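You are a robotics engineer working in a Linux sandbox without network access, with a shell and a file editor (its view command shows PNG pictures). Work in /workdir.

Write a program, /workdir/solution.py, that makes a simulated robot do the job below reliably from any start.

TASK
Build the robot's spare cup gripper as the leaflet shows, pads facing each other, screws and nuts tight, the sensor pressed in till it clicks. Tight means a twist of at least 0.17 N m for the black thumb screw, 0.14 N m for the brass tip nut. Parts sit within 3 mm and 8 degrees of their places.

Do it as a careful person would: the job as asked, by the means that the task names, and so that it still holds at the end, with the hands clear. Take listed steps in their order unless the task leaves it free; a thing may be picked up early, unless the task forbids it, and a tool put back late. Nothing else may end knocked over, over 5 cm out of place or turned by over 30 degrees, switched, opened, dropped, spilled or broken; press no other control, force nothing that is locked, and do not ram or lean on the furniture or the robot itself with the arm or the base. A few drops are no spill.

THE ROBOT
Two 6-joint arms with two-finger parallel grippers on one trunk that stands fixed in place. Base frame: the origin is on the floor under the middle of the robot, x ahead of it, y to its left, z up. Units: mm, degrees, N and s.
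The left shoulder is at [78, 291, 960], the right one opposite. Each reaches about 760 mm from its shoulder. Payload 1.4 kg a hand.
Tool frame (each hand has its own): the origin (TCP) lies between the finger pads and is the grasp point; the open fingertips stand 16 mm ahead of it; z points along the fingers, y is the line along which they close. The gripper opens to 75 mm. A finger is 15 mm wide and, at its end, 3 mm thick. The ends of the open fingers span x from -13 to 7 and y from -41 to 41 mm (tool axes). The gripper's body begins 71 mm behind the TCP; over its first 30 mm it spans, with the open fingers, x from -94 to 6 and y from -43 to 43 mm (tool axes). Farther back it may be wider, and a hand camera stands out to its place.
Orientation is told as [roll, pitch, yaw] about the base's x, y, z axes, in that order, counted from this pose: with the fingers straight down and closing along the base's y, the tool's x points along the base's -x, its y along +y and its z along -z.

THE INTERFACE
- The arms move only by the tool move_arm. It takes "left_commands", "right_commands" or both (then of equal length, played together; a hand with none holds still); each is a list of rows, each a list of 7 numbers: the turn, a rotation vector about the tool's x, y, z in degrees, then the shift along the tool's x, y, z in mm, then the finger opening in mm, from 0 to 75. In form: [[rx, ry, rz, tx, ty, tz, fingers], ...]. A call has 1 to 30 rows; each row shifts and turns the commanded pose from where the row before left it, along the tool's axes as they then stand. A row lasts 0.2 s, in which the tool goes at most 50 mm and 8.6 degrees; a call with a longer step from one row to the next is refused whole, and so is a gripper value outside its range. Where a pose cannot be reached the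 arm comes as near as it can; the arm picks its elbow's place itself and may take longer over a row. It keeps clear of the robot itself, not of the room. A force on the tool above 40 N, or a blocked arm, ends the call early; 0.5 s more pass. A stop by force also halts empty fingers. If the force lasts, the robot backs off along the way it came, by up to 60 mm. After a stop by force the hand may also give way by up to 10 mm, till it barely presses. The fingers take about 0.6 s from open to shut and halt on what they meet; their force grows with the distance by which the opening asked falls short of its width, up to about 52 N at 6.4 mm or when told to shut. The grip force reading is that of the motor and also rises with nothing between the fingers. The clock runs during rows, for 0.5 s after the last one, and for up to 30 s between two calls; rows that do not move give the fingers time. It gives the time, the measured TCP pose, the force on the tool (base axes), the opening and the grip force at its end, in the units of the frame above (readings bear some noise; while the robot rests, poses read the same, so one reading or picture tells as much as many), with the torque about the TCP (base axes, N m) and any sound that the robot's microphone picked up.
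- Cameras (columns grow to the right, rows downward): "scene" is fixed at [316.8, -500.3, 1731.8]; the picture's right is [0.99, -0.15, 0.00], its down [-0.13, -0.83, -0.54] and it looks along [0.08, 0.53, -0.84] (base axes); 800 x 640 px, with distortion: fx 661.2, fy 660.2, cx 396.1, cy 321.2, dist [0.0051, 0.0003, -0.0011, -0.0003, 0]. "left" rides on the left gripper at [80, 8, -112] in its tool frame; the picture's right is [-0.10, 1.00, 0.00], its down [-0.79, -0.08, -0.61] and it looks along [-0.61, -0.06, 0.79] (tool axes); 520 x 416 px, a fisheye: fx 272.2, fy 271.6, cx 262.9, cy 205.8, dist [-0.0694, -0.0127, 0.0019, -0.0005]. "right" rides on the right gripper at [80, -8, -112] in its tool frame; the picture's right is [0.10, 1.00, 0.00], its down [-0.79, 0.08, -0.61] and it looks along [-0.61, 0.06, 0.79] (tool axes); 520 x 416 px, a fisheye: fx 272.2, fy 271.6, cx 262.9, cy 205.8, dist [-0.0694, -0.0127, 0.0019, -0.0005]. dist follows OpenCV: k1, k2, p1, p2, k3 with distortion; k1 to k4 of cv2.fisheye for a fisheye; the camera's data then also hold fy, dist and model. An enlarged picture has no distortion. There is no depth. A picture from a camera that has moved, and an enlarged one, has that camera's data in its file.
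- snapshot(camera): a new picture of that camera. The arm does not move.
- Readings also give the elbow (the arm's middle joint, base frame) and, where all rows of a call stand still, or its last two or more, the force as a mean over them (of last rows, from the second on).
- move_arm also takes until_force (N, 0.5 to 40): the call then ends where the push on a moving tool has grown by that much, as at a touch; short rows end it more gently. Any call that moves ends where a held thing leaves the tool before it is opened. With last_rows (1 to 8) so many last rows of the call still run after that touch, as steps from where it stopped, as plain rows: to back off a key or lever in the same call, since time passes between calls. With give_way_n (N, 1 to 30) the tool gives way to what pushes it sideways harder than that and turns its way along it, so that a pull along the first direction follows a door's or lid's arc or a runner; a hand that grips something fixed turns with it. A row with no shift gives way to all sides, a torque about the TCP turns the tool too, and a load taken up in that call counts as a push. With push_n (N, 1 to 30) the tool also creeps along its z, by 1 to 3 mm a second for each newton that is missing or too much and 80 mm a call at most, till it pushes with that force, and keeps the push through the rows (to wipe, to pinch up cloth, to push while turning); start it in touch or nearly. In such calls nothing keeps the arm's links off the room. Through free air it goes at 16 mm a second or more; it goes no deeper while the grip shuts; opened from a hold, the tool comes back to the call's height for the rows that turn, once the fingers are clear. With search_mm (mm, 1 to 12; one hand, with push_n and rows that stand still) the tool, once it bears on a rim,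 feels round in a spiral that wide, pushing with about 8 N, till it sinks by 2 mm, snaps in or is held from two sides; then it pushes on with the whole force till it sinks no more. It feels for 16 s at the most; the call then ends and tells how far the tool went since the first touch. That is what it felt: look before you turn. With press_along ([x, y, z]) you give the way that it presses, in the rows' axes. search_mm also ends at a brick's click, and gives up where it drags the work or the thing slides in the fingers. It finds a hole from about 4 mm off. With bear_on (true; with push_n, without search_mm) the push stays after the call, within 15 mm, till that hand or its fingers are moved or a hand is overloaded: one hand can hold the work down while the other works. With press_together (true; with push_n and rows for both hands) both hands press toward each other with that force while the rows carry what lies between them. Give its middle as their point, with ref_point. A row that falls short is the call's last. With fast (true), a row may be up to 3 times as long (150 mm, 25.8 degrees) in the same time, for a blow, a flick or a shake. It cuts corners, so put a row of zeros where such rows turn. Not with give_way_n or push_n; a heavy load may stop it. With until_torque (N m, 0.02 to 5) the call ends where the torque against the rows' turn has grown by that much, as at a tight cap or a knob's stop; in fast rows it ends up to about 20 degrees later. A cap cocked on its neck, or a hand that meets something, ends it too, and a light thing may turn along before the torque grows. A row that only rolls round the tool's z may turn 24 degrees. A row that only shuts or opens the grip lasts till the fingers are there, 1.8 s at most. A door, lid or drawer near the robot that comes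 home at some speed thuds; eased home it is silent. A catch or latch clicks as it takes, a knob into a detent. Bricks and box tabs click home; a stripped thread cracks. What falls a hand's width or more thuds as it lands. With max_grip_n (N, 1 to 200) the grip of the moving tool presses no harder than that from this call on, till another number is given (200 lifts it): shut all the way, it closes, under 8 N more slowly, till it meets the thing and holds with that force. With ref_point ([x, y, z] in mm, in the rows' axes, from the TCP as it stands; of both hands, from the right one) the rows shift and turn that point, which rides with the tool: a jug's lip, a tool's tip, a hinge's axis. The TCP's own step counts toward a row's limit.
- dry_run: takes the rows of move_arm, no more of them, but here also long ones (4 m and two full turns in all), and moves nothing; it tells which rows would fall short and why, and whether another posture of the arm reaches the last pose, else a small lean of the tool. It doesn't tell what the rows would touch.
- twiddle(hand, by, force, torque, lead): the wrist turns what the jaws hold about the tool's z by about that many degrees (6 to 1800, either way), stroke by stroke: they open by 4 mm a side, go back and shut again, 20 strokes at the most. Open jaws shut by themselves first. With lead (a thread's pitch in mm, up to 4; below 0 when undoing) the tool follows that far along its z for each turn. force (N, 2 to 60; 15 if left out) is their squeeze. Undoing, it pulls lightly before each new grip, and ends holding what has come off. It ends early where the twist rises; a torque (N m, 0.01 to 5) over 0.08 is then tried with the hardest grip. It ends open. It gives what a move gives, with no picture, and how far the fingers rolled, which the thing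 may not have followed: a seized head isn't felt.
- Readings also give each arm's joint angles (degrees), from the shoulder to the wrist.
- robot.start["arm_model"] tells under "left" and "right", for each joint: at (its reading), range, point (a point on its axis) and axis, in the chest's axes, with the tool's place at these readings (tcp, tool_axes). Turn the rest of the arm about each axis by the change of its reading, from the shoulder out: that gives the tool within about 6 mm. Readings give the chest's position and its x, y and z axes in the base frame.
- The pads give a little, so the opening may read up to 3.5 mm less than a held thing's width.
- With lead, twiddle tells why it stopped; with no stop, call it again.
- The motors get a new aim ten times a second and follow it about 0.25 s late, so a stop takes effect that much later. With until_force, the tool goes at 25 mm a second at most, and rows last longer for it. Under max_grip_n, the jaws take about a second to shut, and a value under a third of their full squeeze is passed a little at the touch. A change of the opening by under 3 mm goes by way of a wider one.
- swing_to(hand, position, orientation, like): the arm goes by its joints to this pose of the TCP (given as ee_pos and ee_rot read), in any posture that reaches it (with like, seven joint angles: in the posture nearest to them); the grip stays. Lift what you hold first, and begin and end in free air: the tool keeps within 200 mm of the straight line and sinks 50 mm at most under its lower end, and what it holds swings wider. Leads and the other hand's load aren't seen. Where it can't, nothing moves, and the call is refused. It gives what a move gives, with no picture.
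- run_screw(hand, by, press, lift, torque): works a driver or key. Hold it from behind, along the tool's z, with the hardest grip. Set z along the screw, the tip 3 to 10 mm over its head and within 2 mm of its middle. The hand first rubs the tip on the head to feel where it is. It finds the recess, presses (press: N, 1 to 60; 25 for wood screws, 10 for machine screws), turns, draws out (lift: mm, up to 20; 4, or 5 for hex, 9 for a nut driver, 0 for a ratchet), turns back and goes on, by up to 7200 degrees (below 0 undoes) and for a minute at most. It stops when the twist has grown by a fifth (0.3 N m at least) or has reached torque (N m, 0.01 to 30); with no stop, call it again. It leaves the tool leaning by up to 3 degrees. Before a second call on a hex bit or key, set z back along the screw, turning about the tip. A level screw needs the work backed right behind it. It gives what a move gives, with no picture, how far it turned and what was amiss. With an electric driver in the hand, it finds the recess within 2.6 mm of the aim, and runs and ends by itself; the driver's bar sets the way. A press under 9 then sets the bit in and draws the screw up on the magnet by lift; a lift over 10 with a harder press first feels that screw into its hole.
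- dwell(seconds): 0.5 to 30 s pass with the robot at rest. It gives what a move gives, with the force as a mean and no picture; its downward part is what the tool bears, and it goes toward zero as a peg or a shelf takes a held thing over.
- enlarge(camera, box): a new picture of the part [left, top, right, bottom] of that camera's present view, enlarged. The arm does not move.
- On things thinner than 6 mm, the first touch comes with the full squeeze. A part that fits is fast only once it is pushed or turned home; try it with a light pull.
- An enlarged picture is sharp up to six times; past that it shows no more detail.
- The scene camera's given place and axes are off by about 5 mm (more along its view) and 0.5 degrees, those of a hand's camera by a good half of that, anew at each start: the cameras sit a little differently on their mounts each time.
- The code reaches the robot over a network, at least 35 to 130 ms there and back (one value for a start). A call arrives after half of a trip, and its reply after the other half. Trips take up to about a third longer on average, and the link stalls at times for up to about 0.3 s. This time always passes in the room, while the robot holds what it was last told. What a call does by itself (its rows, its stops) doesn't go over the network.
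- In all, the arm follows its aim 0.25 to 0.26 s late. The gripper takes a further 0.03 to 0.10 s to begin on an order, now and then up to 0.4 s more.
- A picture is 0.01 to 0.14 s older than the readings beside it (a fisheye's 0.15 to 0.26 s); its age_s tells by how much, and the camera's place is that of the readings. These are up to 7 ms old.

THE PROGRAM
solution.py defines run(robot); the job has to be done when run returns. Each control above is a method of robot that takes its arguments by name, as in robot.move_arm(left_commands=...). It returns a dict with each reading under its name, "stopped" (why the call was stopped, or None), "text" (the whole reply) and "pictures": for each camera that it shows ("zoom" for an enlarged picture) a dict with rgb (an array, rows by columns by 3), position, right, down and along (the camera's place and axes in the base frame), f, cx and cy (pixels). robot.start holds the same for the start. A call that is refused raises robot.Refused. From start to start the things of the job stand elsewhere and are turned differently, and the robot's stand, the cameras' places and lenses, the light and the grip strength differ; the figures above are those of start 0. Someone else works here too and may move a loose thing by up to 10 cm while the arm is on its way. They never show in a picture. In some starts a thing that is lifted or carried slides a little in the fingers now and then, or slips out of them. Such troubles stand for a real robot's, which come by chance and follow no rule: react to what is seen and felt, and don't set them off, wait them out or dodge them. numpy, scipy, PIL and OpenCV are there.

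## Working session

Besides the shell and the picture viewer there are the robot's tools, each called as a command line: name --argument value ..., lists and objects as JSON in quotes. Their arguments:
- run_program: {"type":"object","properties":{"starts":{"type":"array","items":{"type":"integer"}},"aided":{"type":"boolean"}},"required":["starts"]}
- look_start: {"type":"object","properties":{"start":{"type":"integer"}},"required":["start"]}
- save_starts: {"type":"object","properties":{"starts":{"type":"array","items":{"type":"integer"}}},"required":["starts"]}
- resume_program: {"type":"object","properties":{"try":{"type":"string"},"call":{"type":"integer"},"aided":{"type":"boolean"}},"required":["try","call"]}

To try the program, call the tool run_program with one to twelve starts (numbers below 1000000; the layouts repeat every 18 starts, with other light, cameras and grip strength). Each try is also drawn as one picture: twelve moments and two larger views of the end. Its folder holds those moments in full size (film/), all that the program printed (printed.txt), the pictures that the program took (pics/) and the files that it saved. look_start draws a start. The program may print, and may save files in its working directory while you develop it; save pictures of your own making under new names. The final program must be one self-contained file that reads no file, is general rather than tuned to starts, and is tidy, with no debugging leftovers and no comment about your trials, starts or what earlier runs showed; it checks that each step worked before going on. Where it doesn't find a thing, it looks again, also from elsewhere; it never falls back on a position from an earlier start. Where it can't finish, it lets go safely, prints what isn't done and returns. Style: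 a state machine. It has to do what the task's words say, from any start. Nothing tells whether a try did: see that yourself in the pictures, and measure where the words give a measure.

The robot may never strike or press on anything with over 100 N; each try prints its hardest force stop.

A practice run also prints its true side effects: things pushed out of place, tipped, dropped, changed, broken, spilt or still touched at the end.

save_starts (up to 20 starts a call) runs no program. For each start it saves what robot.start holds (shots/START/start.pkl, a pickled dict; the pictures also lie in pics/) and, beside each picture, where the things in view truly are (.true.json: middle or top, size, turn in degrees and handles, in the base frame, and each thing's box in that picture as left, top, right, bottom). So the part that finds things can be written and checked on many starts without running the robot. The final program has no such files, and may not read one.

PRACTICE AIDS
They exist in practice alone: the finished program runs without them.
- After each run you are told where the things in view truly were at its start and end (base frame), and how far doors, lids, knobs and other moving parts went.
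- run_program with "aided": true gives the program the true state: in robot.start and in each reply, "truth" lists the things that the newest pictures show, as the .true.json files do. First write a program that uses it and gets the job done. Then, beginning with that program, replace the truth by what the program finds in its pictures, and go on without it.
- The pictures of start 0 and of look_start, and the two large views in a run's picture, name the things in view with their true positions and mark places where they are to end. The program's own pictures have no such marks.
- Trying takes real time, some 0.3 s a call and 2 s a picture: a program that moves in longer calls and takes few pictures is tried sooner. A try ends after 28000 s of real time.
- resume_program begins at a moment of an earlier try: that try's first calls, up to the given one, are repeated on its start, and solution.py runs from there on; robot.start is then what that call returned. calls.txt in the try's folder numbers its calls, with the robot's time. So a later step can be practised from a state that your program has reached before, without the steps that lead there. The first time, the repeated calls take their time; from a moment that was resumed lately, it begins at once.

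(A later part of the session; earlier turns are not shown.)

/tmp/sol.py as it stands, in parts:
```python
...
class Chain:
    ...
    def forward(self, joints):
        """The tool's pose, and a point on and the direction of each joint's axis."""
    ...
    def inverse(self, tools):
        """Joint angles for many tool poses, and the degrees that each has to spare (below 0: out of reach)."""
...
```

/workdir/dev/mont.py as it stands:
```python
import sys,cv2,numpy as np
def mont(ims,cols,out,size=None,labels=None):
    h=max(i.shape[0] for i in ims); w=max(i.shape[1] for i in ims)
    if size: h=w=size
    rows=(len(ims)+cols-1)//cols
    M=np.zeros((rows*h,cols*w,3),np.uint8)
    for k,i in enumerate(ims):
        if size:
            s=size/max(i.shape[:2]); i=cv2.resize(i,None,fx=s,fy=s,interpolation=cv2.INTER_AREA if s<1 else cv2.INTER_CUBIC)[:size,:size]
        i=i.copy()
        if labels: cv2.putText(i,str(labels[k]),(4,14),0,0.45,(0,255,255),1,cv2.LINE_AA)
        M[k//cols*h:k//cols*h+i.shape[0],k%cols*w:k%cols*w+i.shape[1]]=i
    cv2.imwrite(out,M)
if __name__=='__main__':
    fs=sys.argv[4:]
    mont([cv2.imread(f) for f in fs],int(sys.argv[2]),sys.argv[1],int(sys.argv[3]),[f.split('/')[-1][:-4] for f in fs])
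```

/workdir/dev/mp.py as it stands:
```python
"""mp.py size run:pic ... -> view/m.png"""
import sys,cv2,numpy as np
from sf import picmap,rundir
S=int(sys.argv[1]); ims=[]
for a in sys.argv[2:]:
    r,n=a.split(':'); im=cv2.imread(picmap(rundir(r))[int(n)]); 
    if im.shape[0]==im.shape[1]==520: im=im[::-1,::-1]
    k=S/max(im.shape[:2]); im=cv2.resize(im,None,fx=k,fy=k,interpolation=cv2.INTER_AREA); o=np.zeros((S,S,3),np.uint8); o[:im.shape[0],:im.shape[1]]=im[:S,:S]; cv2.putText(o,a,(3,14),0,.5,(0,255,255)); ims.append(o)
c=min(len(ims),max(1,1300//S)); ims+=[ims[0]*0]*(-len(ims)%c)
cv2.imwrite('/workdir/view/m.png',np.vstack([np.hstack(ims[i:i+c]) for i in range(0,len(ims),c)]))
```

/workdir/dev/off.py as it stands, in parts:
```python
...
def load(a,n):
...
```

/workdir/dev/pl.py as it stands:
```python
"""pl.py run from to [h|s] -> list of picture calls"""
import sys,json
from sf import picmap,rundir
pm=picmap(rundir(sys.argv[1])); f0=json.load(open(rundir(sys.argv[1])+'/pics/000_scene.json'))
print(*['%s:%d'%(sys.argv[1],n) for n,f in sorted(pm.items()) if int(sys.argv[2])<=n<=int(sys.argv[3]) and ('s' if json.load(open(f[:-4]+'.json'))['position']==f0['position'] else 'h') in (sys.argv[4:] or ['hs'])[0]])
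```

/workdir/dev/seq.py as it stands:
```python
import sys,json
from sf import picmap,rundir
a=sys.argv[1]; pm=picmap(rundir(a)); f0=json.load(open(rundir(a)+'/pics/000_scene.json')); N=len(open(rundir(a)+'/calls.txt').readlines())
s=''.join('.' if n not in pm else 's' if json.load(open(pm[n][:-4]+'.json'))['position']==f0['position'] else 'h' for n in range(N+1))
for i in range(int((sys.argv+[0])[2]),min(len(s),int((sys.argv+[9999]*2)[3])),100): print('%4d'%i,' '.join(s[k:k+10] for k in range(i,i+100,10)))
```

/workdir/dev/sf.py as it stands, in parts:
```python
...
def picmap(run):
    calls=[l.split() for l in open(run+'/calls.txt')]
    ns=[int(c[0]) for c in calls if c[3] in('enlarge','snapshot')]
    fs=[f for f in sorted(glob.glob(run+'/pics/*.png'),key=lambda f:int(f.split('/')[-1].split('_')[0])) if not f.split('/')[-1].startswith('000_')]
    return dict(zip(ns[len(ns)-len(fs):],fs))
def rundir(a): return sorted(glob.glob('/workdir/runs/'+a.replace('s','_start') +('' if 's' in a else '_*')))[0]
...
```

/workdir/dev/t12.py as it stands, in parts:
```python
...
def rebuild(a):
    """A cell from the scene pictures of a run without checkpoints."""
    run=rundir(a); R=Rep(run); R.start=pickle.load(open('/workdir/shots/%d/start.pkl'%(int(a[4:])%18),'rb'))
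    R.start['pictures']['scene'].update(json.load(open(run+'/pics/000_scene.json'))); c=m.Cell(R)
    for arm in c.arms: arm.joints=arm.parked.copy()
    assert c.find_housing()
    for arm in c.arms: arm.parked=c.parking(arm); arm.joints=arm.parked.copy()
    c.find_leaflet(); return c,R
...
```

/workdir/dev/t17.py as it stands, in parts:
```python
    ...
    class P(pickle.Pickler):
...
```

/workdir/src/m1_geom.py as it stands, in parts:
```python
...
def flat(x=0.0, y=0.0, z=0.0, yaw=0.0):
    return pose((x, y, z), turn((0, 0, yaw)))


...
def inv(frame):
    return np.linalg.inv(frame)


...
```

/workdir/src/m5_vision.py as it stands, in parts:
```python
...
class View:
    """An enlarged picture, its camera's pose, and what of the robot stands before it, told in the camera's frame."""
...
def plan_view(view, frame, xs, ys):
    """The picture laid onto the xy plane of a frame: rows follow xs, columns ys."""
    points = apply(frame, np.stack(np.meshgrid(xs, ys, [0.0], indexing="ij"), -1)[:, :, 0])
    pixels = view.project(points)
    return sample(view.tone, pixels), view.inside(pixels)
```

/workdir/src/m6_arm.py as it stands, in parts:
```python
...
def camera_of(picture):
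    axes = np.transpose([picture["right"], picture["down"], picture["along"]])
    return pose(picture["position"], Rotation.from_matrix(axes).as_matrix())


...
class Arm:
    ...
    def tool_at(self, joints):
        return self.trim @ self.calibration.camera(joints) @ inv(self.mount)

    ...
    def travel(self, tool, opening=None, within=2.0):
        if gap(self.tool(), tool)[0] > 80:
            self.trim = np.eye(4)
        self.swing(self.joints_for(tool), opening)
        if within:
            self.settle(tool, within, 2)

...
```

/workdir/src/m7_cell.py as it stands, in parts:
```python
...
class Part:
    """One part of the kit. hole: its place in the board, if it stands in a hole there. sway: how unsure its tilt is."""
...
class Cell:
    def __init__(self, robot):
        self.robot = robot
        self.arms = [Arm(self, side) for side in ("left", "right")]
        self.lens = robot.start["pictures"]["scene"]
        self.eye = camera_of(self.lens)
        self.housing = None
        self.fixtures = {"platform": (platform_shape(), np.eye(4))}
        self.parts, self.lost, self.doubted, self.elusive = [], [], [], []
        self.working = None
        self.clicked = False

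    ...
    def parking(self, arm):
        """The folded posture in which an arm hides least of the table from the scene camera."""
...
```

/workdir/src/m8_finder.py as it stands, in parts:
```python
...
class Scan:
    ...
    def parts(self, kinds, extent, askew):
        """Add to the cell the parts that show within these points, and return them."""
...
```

View /workdir/view/m.png

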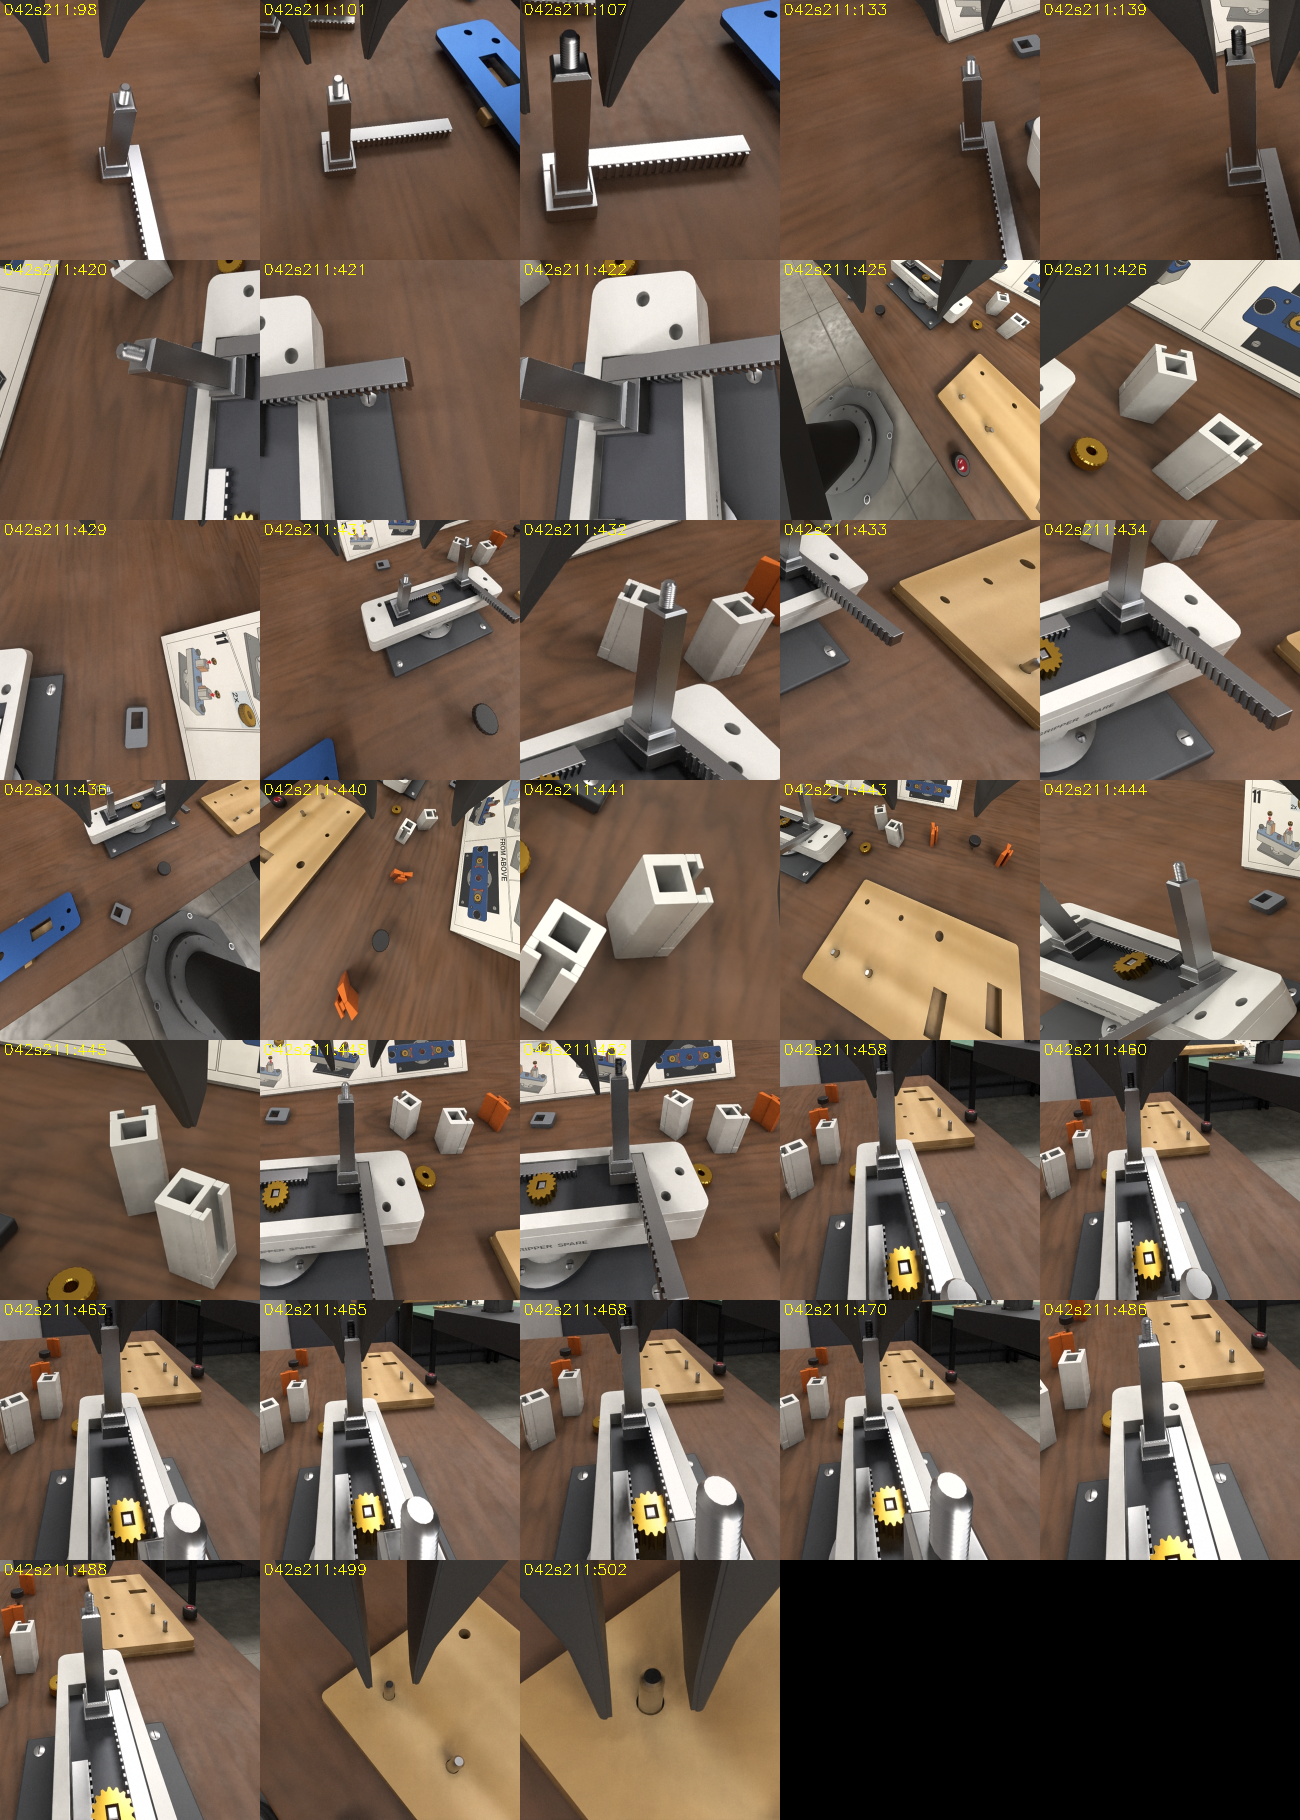

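```bash
cd /workdir/dev && export OMP_NUM_THREADS=1 && python seq.py 042s211 900 1700; grep -v "move_arm$\|enlarge$" ../runs/042_start211/calls.txt | head; python seq.py 042s207 300 1250; ls ../runs/042_start211/film
```

```text
 900 ...h.....h s....hs.hs .hs...hs.h s..hs..h.. h......h.. .......h.. h....h.... ...hs....h s...hs.hs. hs.hs.hs.h
1000 s...hs...h ..h.....hs ..hs....hs ..hs.....h s..hs....h s..hs..... hs..hs.... hs..hs.... .hs..hs... hs.hs..hs.
1100 .hs..hs... ..hs.hs.hs .hs.hs.hs. hs.hs.hs.h s...hs..h. ..h....... .....h.... h...h..... .hs...hs.h s.hs.....h
1200 s.hs.hs.hs ....hs.hs. ...hs.h..h .......hs. .hs.hs.... .hs.hs..hs .h..h..... .....h.h.. h......h.. .....h..h.
1300 .h.....hs. .....hs.hs ..hs....hs .hs.hs.hs. hs.hs.hs.. ...hs....h ....h..... .hs.hs.hs. hs...hs... ..hs......
1400 .......... ......hs.. .......... ....hs.... .......hs. .....hs... hs....h..h ...h...... ..h..h...h ........hs
1500 ...hs..hs. hs..hs..hs .......... .....hs... .......... hs........ ..hs.....h s....hs... .hs..hs.hs ....hs.hs.
1600 hs.hs.hs.h s.hs...hs.        
 300 .hs.hs.... hs..h.hh.h .hh..h.hh. h.h...h... ..hs...hs. ....hs.hs. .hs.hs.... .......... .......... hs........
 400 .......... .hs....... .......... hs...hs... ...hs...hs ...hs..h.. ..h......h .......... h...h..h.. ..hs.hs...
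 500 hs.hs..hs. hs........ .......... hs........ .........h s......... ........hs ....hs.... .hs...hs.h ..h.......
 600 hs....hs.. ...hs.hs.h s.....hs.. .h....h... h......... .h....h..h .......hs. ..hs..hs.h s..hs...h. ....h.....
 700 ...hs..... ...hs....h s....hs... ..hs.....h s....hs... .hs.....hs .....hs... .hs.....hs h.hsh..hsh ..hs....hs
 800 h....hs..h s.hs.hs..h s..hs....h s....hs.hs ..hs..hs.. .hsh.....h s.hs..hs.. hs....h... ....hsss.. hsss..h.h.
 900 ..h....... hs.....hs. ..hs.hs.hs ..hs.hs.hs .hs.hs.hs. hs.hs.hs.. .hs....h.. h.....hs.h s.....hs.h s..hs.hs..
1000 .....hs.hs .hs.hs.hs. hs.hs...hs .hs....hs. hs.hs.hs.h s.hs...hs. ..h..h...h ......h... .h...h.... ....hs....
1100 hs....hs.h s.hs.hs.hs .hs.hs.hs. hs.hs.hs.. ...hs.hs.. h..h...... hs......hs ....hs.hs. hs.hs.hs.h s.hs.hs...
1200 hs..h..h.. ....h..... .h..h...h. .......hs. .hs.....hs .hs.hs..hs ...h..h... .h.......h ...h.....h .....hs..h
00_0s.png
01_73s.png
02_130s.png
03_231s.png
04_370s.png
05_577s.png
06_853s.png
07_1056s.png
08_1301s.png
09_1687s.png
10_2075s.png
11_2492s.png
```

```bash
cd /workdir/dev && export OMP_NUM_THREADS=1 && python mp.py 216 $(python pl.py 042s211 937 965) $(python pl.py 042s211 1148 1175) $(python pl.py 042s211 1261 1301) $(python pl.py 042s211 1466 1489) $(python pl.py 042s211 375 384); for r in 376,388 444,458 1440,1505; do sed -n ${r}p ../runs/042_start211/calls.txt | awk '{printf "%s:%.1f%s ",$1,$2-p,($4=="enlarge"?"*":""); p=$2}'; echo; done
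```

```text
376:549.1* 377:5.2* 378:4.8* 379:9.6 380:6.8 381:0.7 382:1.2 383:1.1 384:0.1* 385:6.9 386:0.8 387:0.1* 388:0.5* 
444:780.6* 445:7.6* 446:12.4 447:4.4 448:0.1* 449:4.0 450:1.6 451:1.1 452:0.1* 453:1.4 454:1.1 455:2.6 456:3.6 457:1.2 458:0.0* 
1440:2194.8 1441:3.2 1442:3.3 1443:3.2 1444:2.9 1445:2.2 1446:0.9 1447:0.1* 1448:0.0* 1449:1.6 1450:1.1 1451:1.2 1452:1.9 1453:1.8 1454:1.0 1455:0.0* 1456:0.0* 1457:2.1 1458:1.1 1459:1.8 1460:0.0* 1461:0.1* 1462:9.5 1463:6.4 1464:1.1 1465:1.2 1466:0.0* 1467:1.4 1468:1.2 1469:0.0* 1470:1.5 1471:1.1 1472:2.5 1473:0.1* 1474:4.1 1475:1.2 1476:1.1 1477:3.1 1478:1.2 1479:1.1 1480:1.2 1481:1.7 1482:0.1* 1483:6.8 1484:4.8 1485:0.0* 1486:1.7 1487:1.1 1488:1.2 1489:0.0* 1490:1.5 1491:1.1 1492:1.2 1493:1.1 1494:1.2 1495:2.5 1496:4.0 1497:1.1 1498:0.1* 1499:0.0* 1500:2.0 1501:1.1 1502:1.2 1503:0.0* 1504:0.0* 1505:1.6 
```

View /workdir/view/m.png

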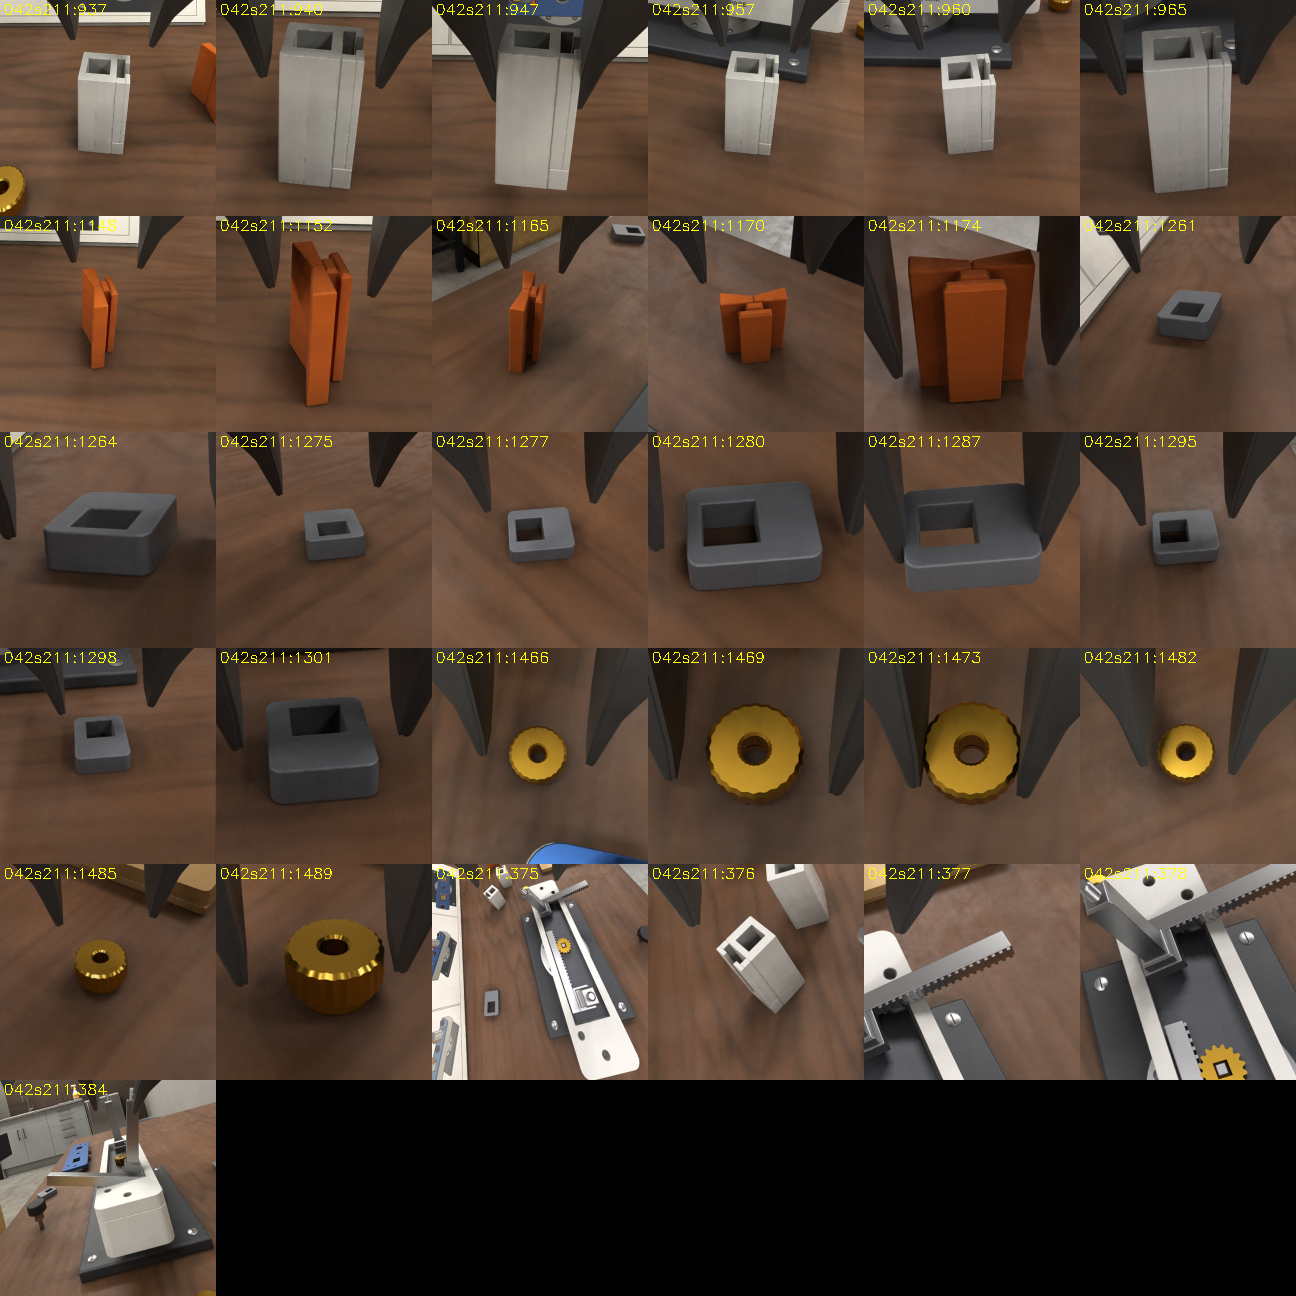

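```bash
cd /workdir/dev && sed -n '384,1619p' ../runs/042_start211/calls.txt | awk '{d=$2-p; p=$2; if($4=="enlarge"){ if(n>=2) print s; s=$1": "; n=0} else {s=s sprintf("%.1f ",d); if(d>2.3) n++}}' | cut -c1-110
```

```text
400: 8.3 2.4 
409: 8.8 2.2 4.5 
422: 9.2 6.3 
426: 12.0 3.8 
436: 3.6 6.6 1.2 
445: 12.4 4.4 
452: 1.4 1.1 2.6 3.6 1.2 
502: 1.4 1.2 1.1 2.6 4.9 
532: 7.2 5.5 
540: 1.4 1.1 1.2 1.1 1.2 2.5 3.4 1.1 1.1 
567: 7.2 0.7 3.4 1.2 
578: 1.4 1.2 1.1 1.1 1.2 2.5 6.5 1.1 
647: 1.3 1.2 2.5 5.2 1.1 
679: 1.5 1.1 1.4 2.9 2.8 4.1 2.8 1.2 2.9 2.8 3.0 2.7 4.2 2.7 3.0 2.8 0.9 
698: 1.4 3.0 2.7 3.8 2.8 4.9 2.6 4.1 2.7 3.0 2.9 4.1 3.0 0.9 
714: 3.8 2.6 3.1 2.8 1.1 1.2 1.1 3.0 2.8 3.7 2.8 3.2 2.7 4.0 2.8 0.9 
732: 4.4 2.8 3.8 1.9 1.0 
752: 4.8 5.8 1.2 
759: 1.3 1.2 2.5 3.7 1.2 
791: 1.5 1.2 1.3 3.4 2.9 2.8 2.6 2.9 2.9 2.9 2.5 2.8 2.8 2.9 2.8 0.9 
809: 3.4 2.6 1.1 3.4 2.7 3.0 2.8 3.3 2.6 3.0 3.0 2.9 2.6 0.9 
825: 3.0 2.7 1.2 3.7 2.8 3.0 2.8 3.3 2.6 3.4 2.7 3.0 2.8 0.9 
841: 1.4 2.9 2.8 2.8 2.1 1.0 
861: 7.5 5.6 1.1 
868: 1.4 1.2 2.7 5.0 1.2 
894: 6.1 6.7 0.7 1.2 
903: 1.5 1.1 2.6 3.3 1.2 
947: 4.6 1.2 1.1 3.1 1.2 1.1 1.2 1.1 2.2 
957: 7.9 4.1 
965: 1.5 1.1 1.2 1.1 2.5 3.6 1.1 
1005: 4.9 6.5 1.1 
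1012: 1.6 1.7 2.6 5.0 1.1 
1152: 1.4 1.1 1.2 2.5 5.8 1.1 1.2 3.1 1.2 1.1 1.2 1.9 
1165: 7.3 1.7 6.6 1.2 
1174: 1.6 1.1 1.6 2.6 3.7 1.2 
1229: 1.4 1.2 1.1 1.1 1.2 2.5 3.9 
1264: 1.5 1.6 2.6 4.7 1.2 1.1 3.4 1.1 1.1 1.8 
1287: 6.8 1.2 1.1 3.1 1.3 1.1 1.7 
1301: 1.5 1.1 2.6 5.2 1.2 
1354: 5.8 2.9 4.0 1.2 
1364: 1.4 1.1 1.1 2.6 5.4 1.2 
1386: 11.3 0.7 4.2 1.2 1.1 
1393: 1.5 1.2 1.1 1.5 3.3 3.2 1.2 1.1 3.4 3.2 1.1 3.4 3.1 1.2 3.2 3.1 3.4 3.2 1.1 3.4 3.2 0.9 
1417: 3.6 3.5 3.4 3.2 3.2 3.6 3.3 3.5 3.2 3.1 1.2 1.1 1.2 3.8 3.1 1.0 
1435: 3.7 3.2 3.2 3.2 3.2 3.2 3.3 3.2 2.9 2.2 0.9 
1461: 9.5 6.4 1.1 1.2 
1473: 4.1 1.2 1.1 3.1 1.2 1.1 1.2 1.7 
1482: 6.8 4.8 
1489: 1.5 1.1 1.2 1.1 1.2 2.5 4.0 1.1 
1519: 1.6 1.2 1.3 5.1 4.4 1.1 4.8 4.2 1.1 5.0 4.0 1.1 5.4 4.2 0.9 
1536: 1.6 4.8 4.1 1.2 5.2 4.2 1.1 5.0 4.0 1.1 4.4 4.2 1.0 
1551: 1.5 4.8 4.4 1.2 4.7 4.2 1.2 2.7 1.5 1.0 
```

```bash
cd /workdir/dev && export OMP_NUM_THREADS=1 && python - <<'EOF'
import cv2,numpy as np,glob
from sf import picmap,rundir
r=rundir('042s211'); pm=picmap(r)
fs=[r+'/pics/000_scene.png',r+'/pics/000_right.png',r+'/film/10_2075s.png',r+'/film/11_2492s.png',pm[1359],pm[1364]]
ims=[cv2.resize(cv2.imread(f),(560,448)) for f in fs]
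cv2.imwrite('/workdir/view/m.png',np.vstack([np.hstack(ims[:3]),np.hstack(ims[3:])]))
EOF
sed -n 1353,1360p ../runs/042_start211/calls.txt
```

```text
1353 2020.1 s enlarge
1354 2020.2 s enlarge
1355 2026.0 s move_arm
1356 2028.9 s move_arm
1357 2032.9 s move_arm
1358 2034.1 s move_arm
1359 2034.1 s enlarge
1360 2035.8 s move_arm
```

View /workdir/view/m.png

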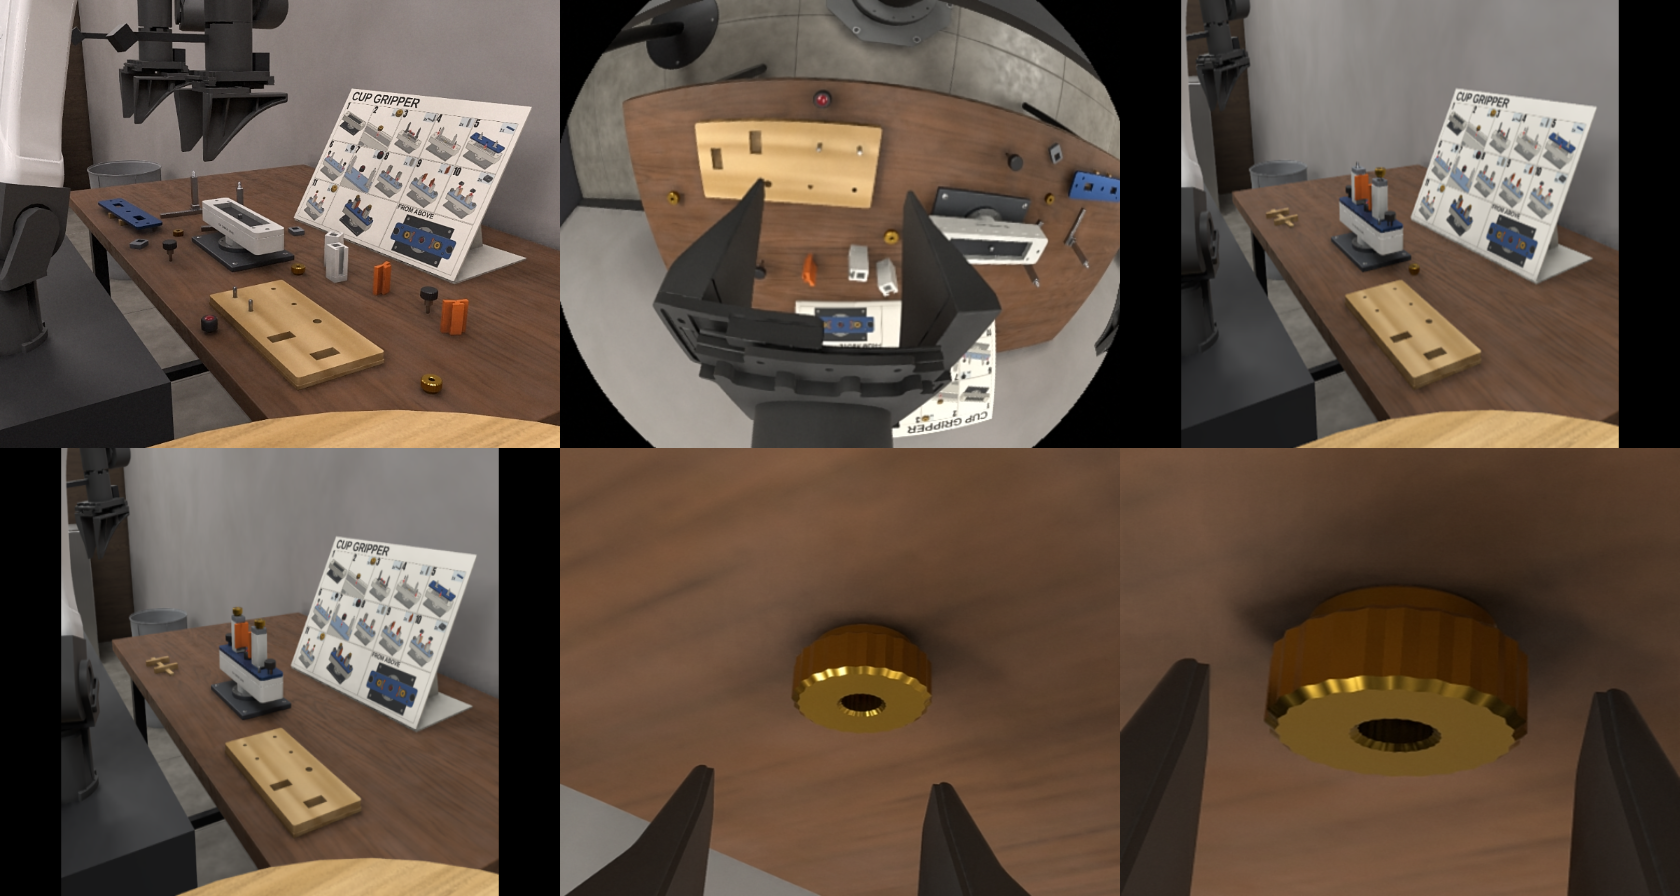

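```bash
cd /workdir/dev && export OMP_NUM_THREADS=1 && cat > t19.py <<'EOF'
from t17 import *
c,R=rebuild('042s215')
for a in c.arms: print(a.side,a.parked,a.tool_at(a.parked)[:3,3].round(),[a.tool_at(m.Arm.FOLDED+(h,0,0,0,0,0))[:3,3].round() for h in (-10,-45,-85,-120)])
ims=[]
for s in range(18):
    d=pickle.load(open('/workdir/shots/%d/start.pkl'%s,'rb')); P=d['pictures']['scene']; print(s,np.round(P['position']),np.round(P['along'],2),np.round(d['right_ee_pos']),np.round(d['left_ee_pos']))
    ims.append(cv2.resize(np.asarray(P['rgb'])[...,::-1],(280,224),interpolation=cv2.INTER_AREA)); cv2.putText(ims[-1],str(s),(3,16),0,.6,(0,255,255),2)
cv2.imwrite('/workdir/view/m.png',np.vstack([np.hstack(ims[i:i+6]) for i in (0,6,12)]))
EOF
python t19.py
```

```text
left [-35. -18. 116.  72.  90.   0.] [214. 408. 992.] [array([245., 333., 992.]), array([193., 433., 992.]), array([ 76., 487., 992.]), array([-34., 463., 992.])]
right [-35. -18. 116.  72.  90.   0.] [ 214. -408.  992.] [array([ 245., -333.,  992.]), array([ 193., -433.,  992.]), array([  76., -487.,  992.]), array([ -34., -463.,  992.])]
0 [ 317. -500. 1732.] [ 0.08  0.53 -0.84] [ 278. -430.  983.] [ 299.  152. 1029.]
1 [  50.  804. 1400.] [ 0.36 -0.68 -0.63] [267. -65. 985.] [ 325.  228. 1016.]
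2 [ 127. -593. 1643.] [ 0.32  0.47 -0.82] [ 210. -511.  984.] [274.  17. 985.]
3 [ 427.  711. 1670.] [ 0.08 -0.61 -0.79] [ 291. -163.  985.] [ 289.  420. 1005.]
4 [  28. -428. 1713.] [ 0.39  0.54 -0.74] [ 291. -411. 1006.] [300. 258. 985.]
5 [ -16.  271. 2138.] [ 0.32 -0.18 -0.93] [ 297. -155.  985.] [310. 131. 985.]
6 [ 101. -794. 1248.] [ 0.29  0.84 -0.47] [ 315. -114.  986.] [310. 124. 986.]
7 [  179. -1068.  1705.] [ 0.2   0.71 -0.68] [ 289. -167. 1006.] [310. 125. 986.]
8 [ 204. -914. 1602.] [ 0.15  0.79 -0.6 ] [272. -15. 986.] [354. 227. 985.]
9 [ 394. 1167. 1726.] [ 0.09 -0.73 -0.67] [ 260. -464.  985.] [298. 155. 985.]
10 [ -53. -898. 1553.] [ 0.47  0.54 -0.7 ] [ 282. -312.  985.] [272. -28. 986.]
11 [ 238.  782. 1452.] [ 0.28 -0.72 -0.63] [ 277. -187. 1022.] [272.  37. 985.]
12 [ 157.  843. 1472.] [ 0.27 -0.69 -0.67] [ 250. -470. 1004.] [ 258.   88. 1012.]
13 [  100. -1019.  1633.] [ 0.21  0.73 -0.64] [ 311. -123.  986.] [289. 167. 985.]
14 [ 593. -276. 1510.] [-0.28  0.63 -0.73] [270.  38. 986.] [263. 371. 985.]
15 [ 119.  944. 1884.] [ 0.27 -0.56 -0.78] [261. -81. 986.] [321. 234. 985.]
16 [ 384.  684. 1691.] [ 0.08 -0.62 -0.78] [ 301. -144.  985.] [265. 450. 983.]
17 [ 425. -564. 1678.] [ 0.1   0.58 -0.81] [ 282. -428.  983.] [294. 162. 985.]
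```

View /workdir/view/m.png

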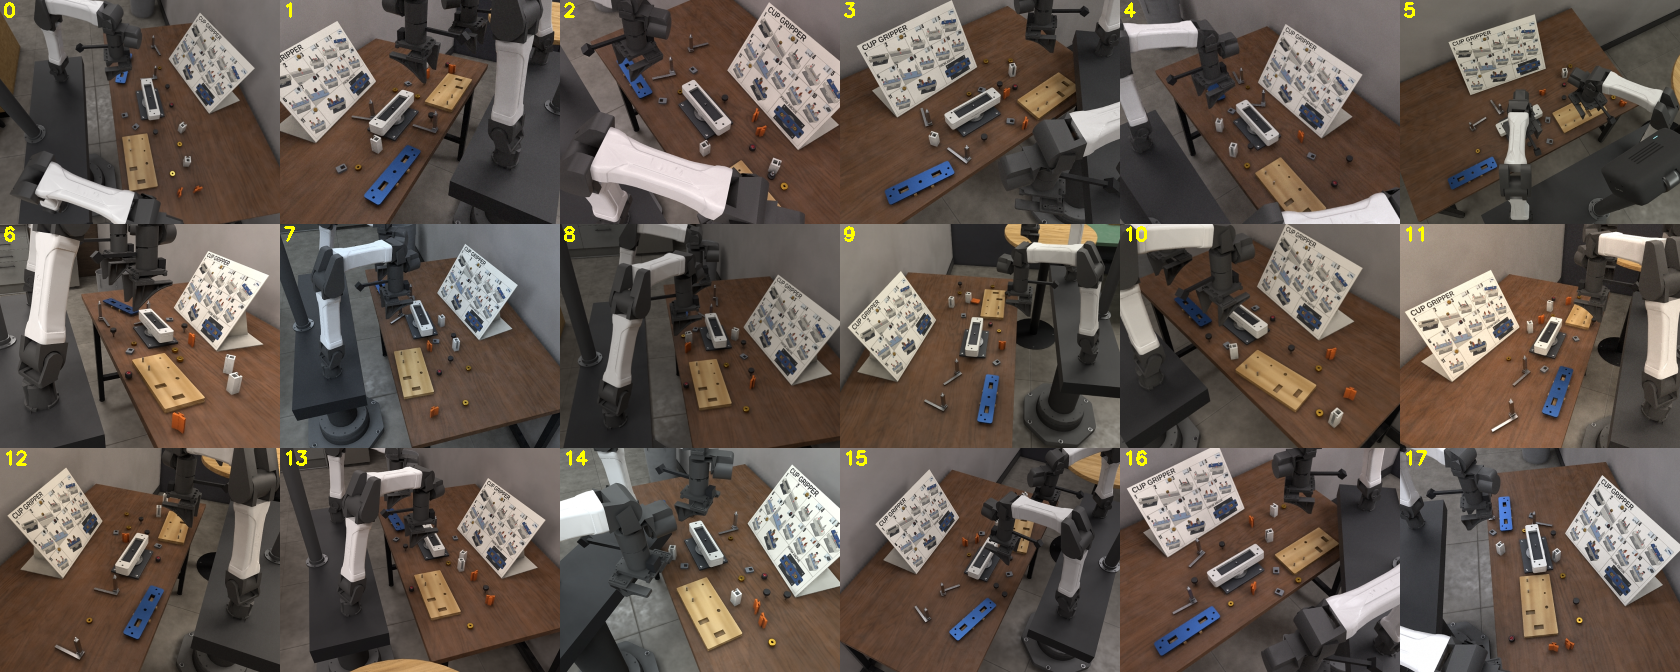

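```bash
cd /workdir/dev && export OMP_NUM_THREADS=1 && cat > t19.py <<'EOF'
from t17 import *
H={1:(480,100),9:(530,150),11:(480,0),12:(480,100),13:(480,100),15:(480,150),17:(530,150)}
xs,ys=np.arange(-500,700,6.),np.arange(-1500,-300,6.); rows=[]
for z in (850,950,1050,1100):
    ims=[]
    for s in (9,11,12,13,15):
        P=pickle.load(open('/workdir/shots/%d/start.pkl'%s,'rb'))['pictures']['scene']; V=m.View(P,m.camera_of(P))
        im,ins=m.plan_view(V,m.flat(H[s][0]-480,H[s][1]-100,z),xs,ys); im=np.ascontiguousarray((im*ins[...,None])[...,::-1].astype(np.uint8))
        for k in range(0,200,25): im[k,::3]=im[::3,k]=(0,255,0)
        cv2.putText(im,'%d z%d'%(s,z),(3,14),0,.45,(0,255,255)); ims.append(im)
    rows.append(np.hstack(ims))
cv2.imwrite('/workdir/view/m.png',cv2.resize(np.vstack(rows),None,fx=1.3,fy=1.3))
EOF
python t19.py; python - <<'EOF'
import json,glob,numpy as np
from sf import picmap,rundir
pm=picmap(rundir('042s211'))
for n in (1359,): j=json.load(open(pm[n][:-4]+'.json')); print(j['position'],j['along'])
EOF
```

```text
[352.2, -340.5, 843.8] [0.7878, -0.5125, -0.3418]
```

View /workdir/view/m.png

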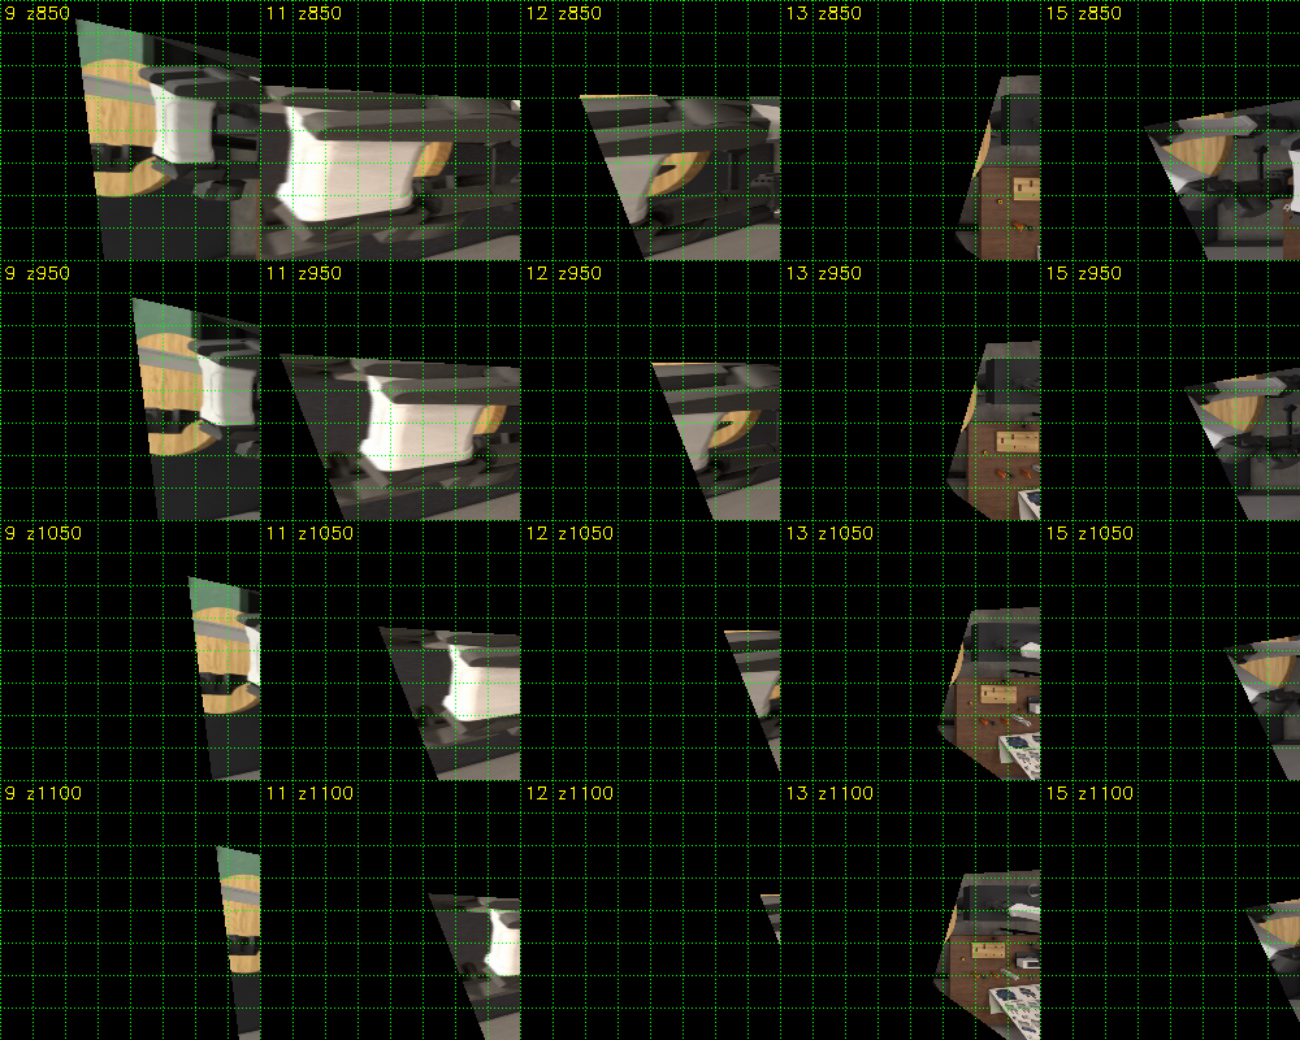

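```bash
cd /workdir/dev && export OMP_NUM_THREADS=1 && cat > t19.py <<'EOF'
from t17 import *
run=rundir('042s211'); R=Rep(run); R.start=pickle.load(open('/workdir/shots/13/start.pkl','rb')); c=m.Cell(R)
c.housing=m.flat(480,100,810,90); c.fixtures['housing']=m.HOUSING,c.housing
for K in m.KINDS:
    for i in range(K.count): p=m.Part(K,c.housing,1); p.seat=None if K is m.NUT else 1; c.parts.append(p)
for a in c.arms: a.parked=c.parking(a); a.joints=a.parked.copy(); a.aim=a.chain.forward(a.joints)[0]
a=c.arms[1]; print(a.parked); goal=m.camera_of(R.pic(1359))@m.inv(a.mount)
class Stop(Exception): pass
got=[]
def play(cmds,**k): got.extend(cmds); raise Stop
a.play=play
try: a.travel(goal,34)
except Stop: pass
for i,T in enumerate(got): print(i+1,T[:3,3].round(),T[:3,2].round(2),a.chain.inverse(T)[0][0].round())
EOF
python t19.py
```

```text
[-85. -18. 116.  72.  90.   0.]
1 [  91. -502.  984.] [ 0.02 -0.19 -0.98] [-81. -16. 116.  68.  91.   1.]
2 [ 120. -524.  969.] [ 0.03 -0.22 -0.97] [-74. -11. 116.  62.  92.   3.]
3 [ 154. -541.  952.] [ 0.05 -0.26 -0.97] [-68.  -7. 117.  55.  93.   5.]
4 [ 192. -551.  935.] [ 0.08 -0.29 -0.96] [-61.  -3. 117.  49.  94.   7.]
5 [ 227. -554.  919.] [ 0.11 -0.31 -0.95] [-55.   1. 117.  43.  95.   9.]
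6 [ 263. -551.  902.] [ 0.14 -0.33 -0.93] [-49.   5. 117.  38.  96.  10.]
7 [ 299. -542.  886.] [ 0.18 -0.34 -0.92] [-43.   9. 118.  32.  97.  12.]
8 [ 335. -528.  868.] [ 0.22 -0.35 -0.91] [-38.  12. 118.  27.  98.  14.]
9 [ 369. -509.  851.] [ 0.27 -0.35 -0.9 ] [-32.  16. 118.  21.  99.  15.]
10 [ 400. -484.  833.] [ 0.32 -0.35 -0.88] [-26.  20. 118.  16. 100.  17.]
11 [ 424. -460.  818.] [ 0.36 -0.34 -0.87] [-21.  23. 118.  11. 101.  18.]
12 [ 440. -439.  806.] [ 0.39 -0.33 -0.86] [-17.  25. 119.   7. 102.  20.]
13 [ 452. -421.  797.] [ 0.41 -0.32 -0.85] [-14.  27. 119.   5. 102.  20.]
14 [ 459. -409.  791.] [ 0.43 -0.32 -0.84] [-12.  28. 119.   3. 102.  21.]
```

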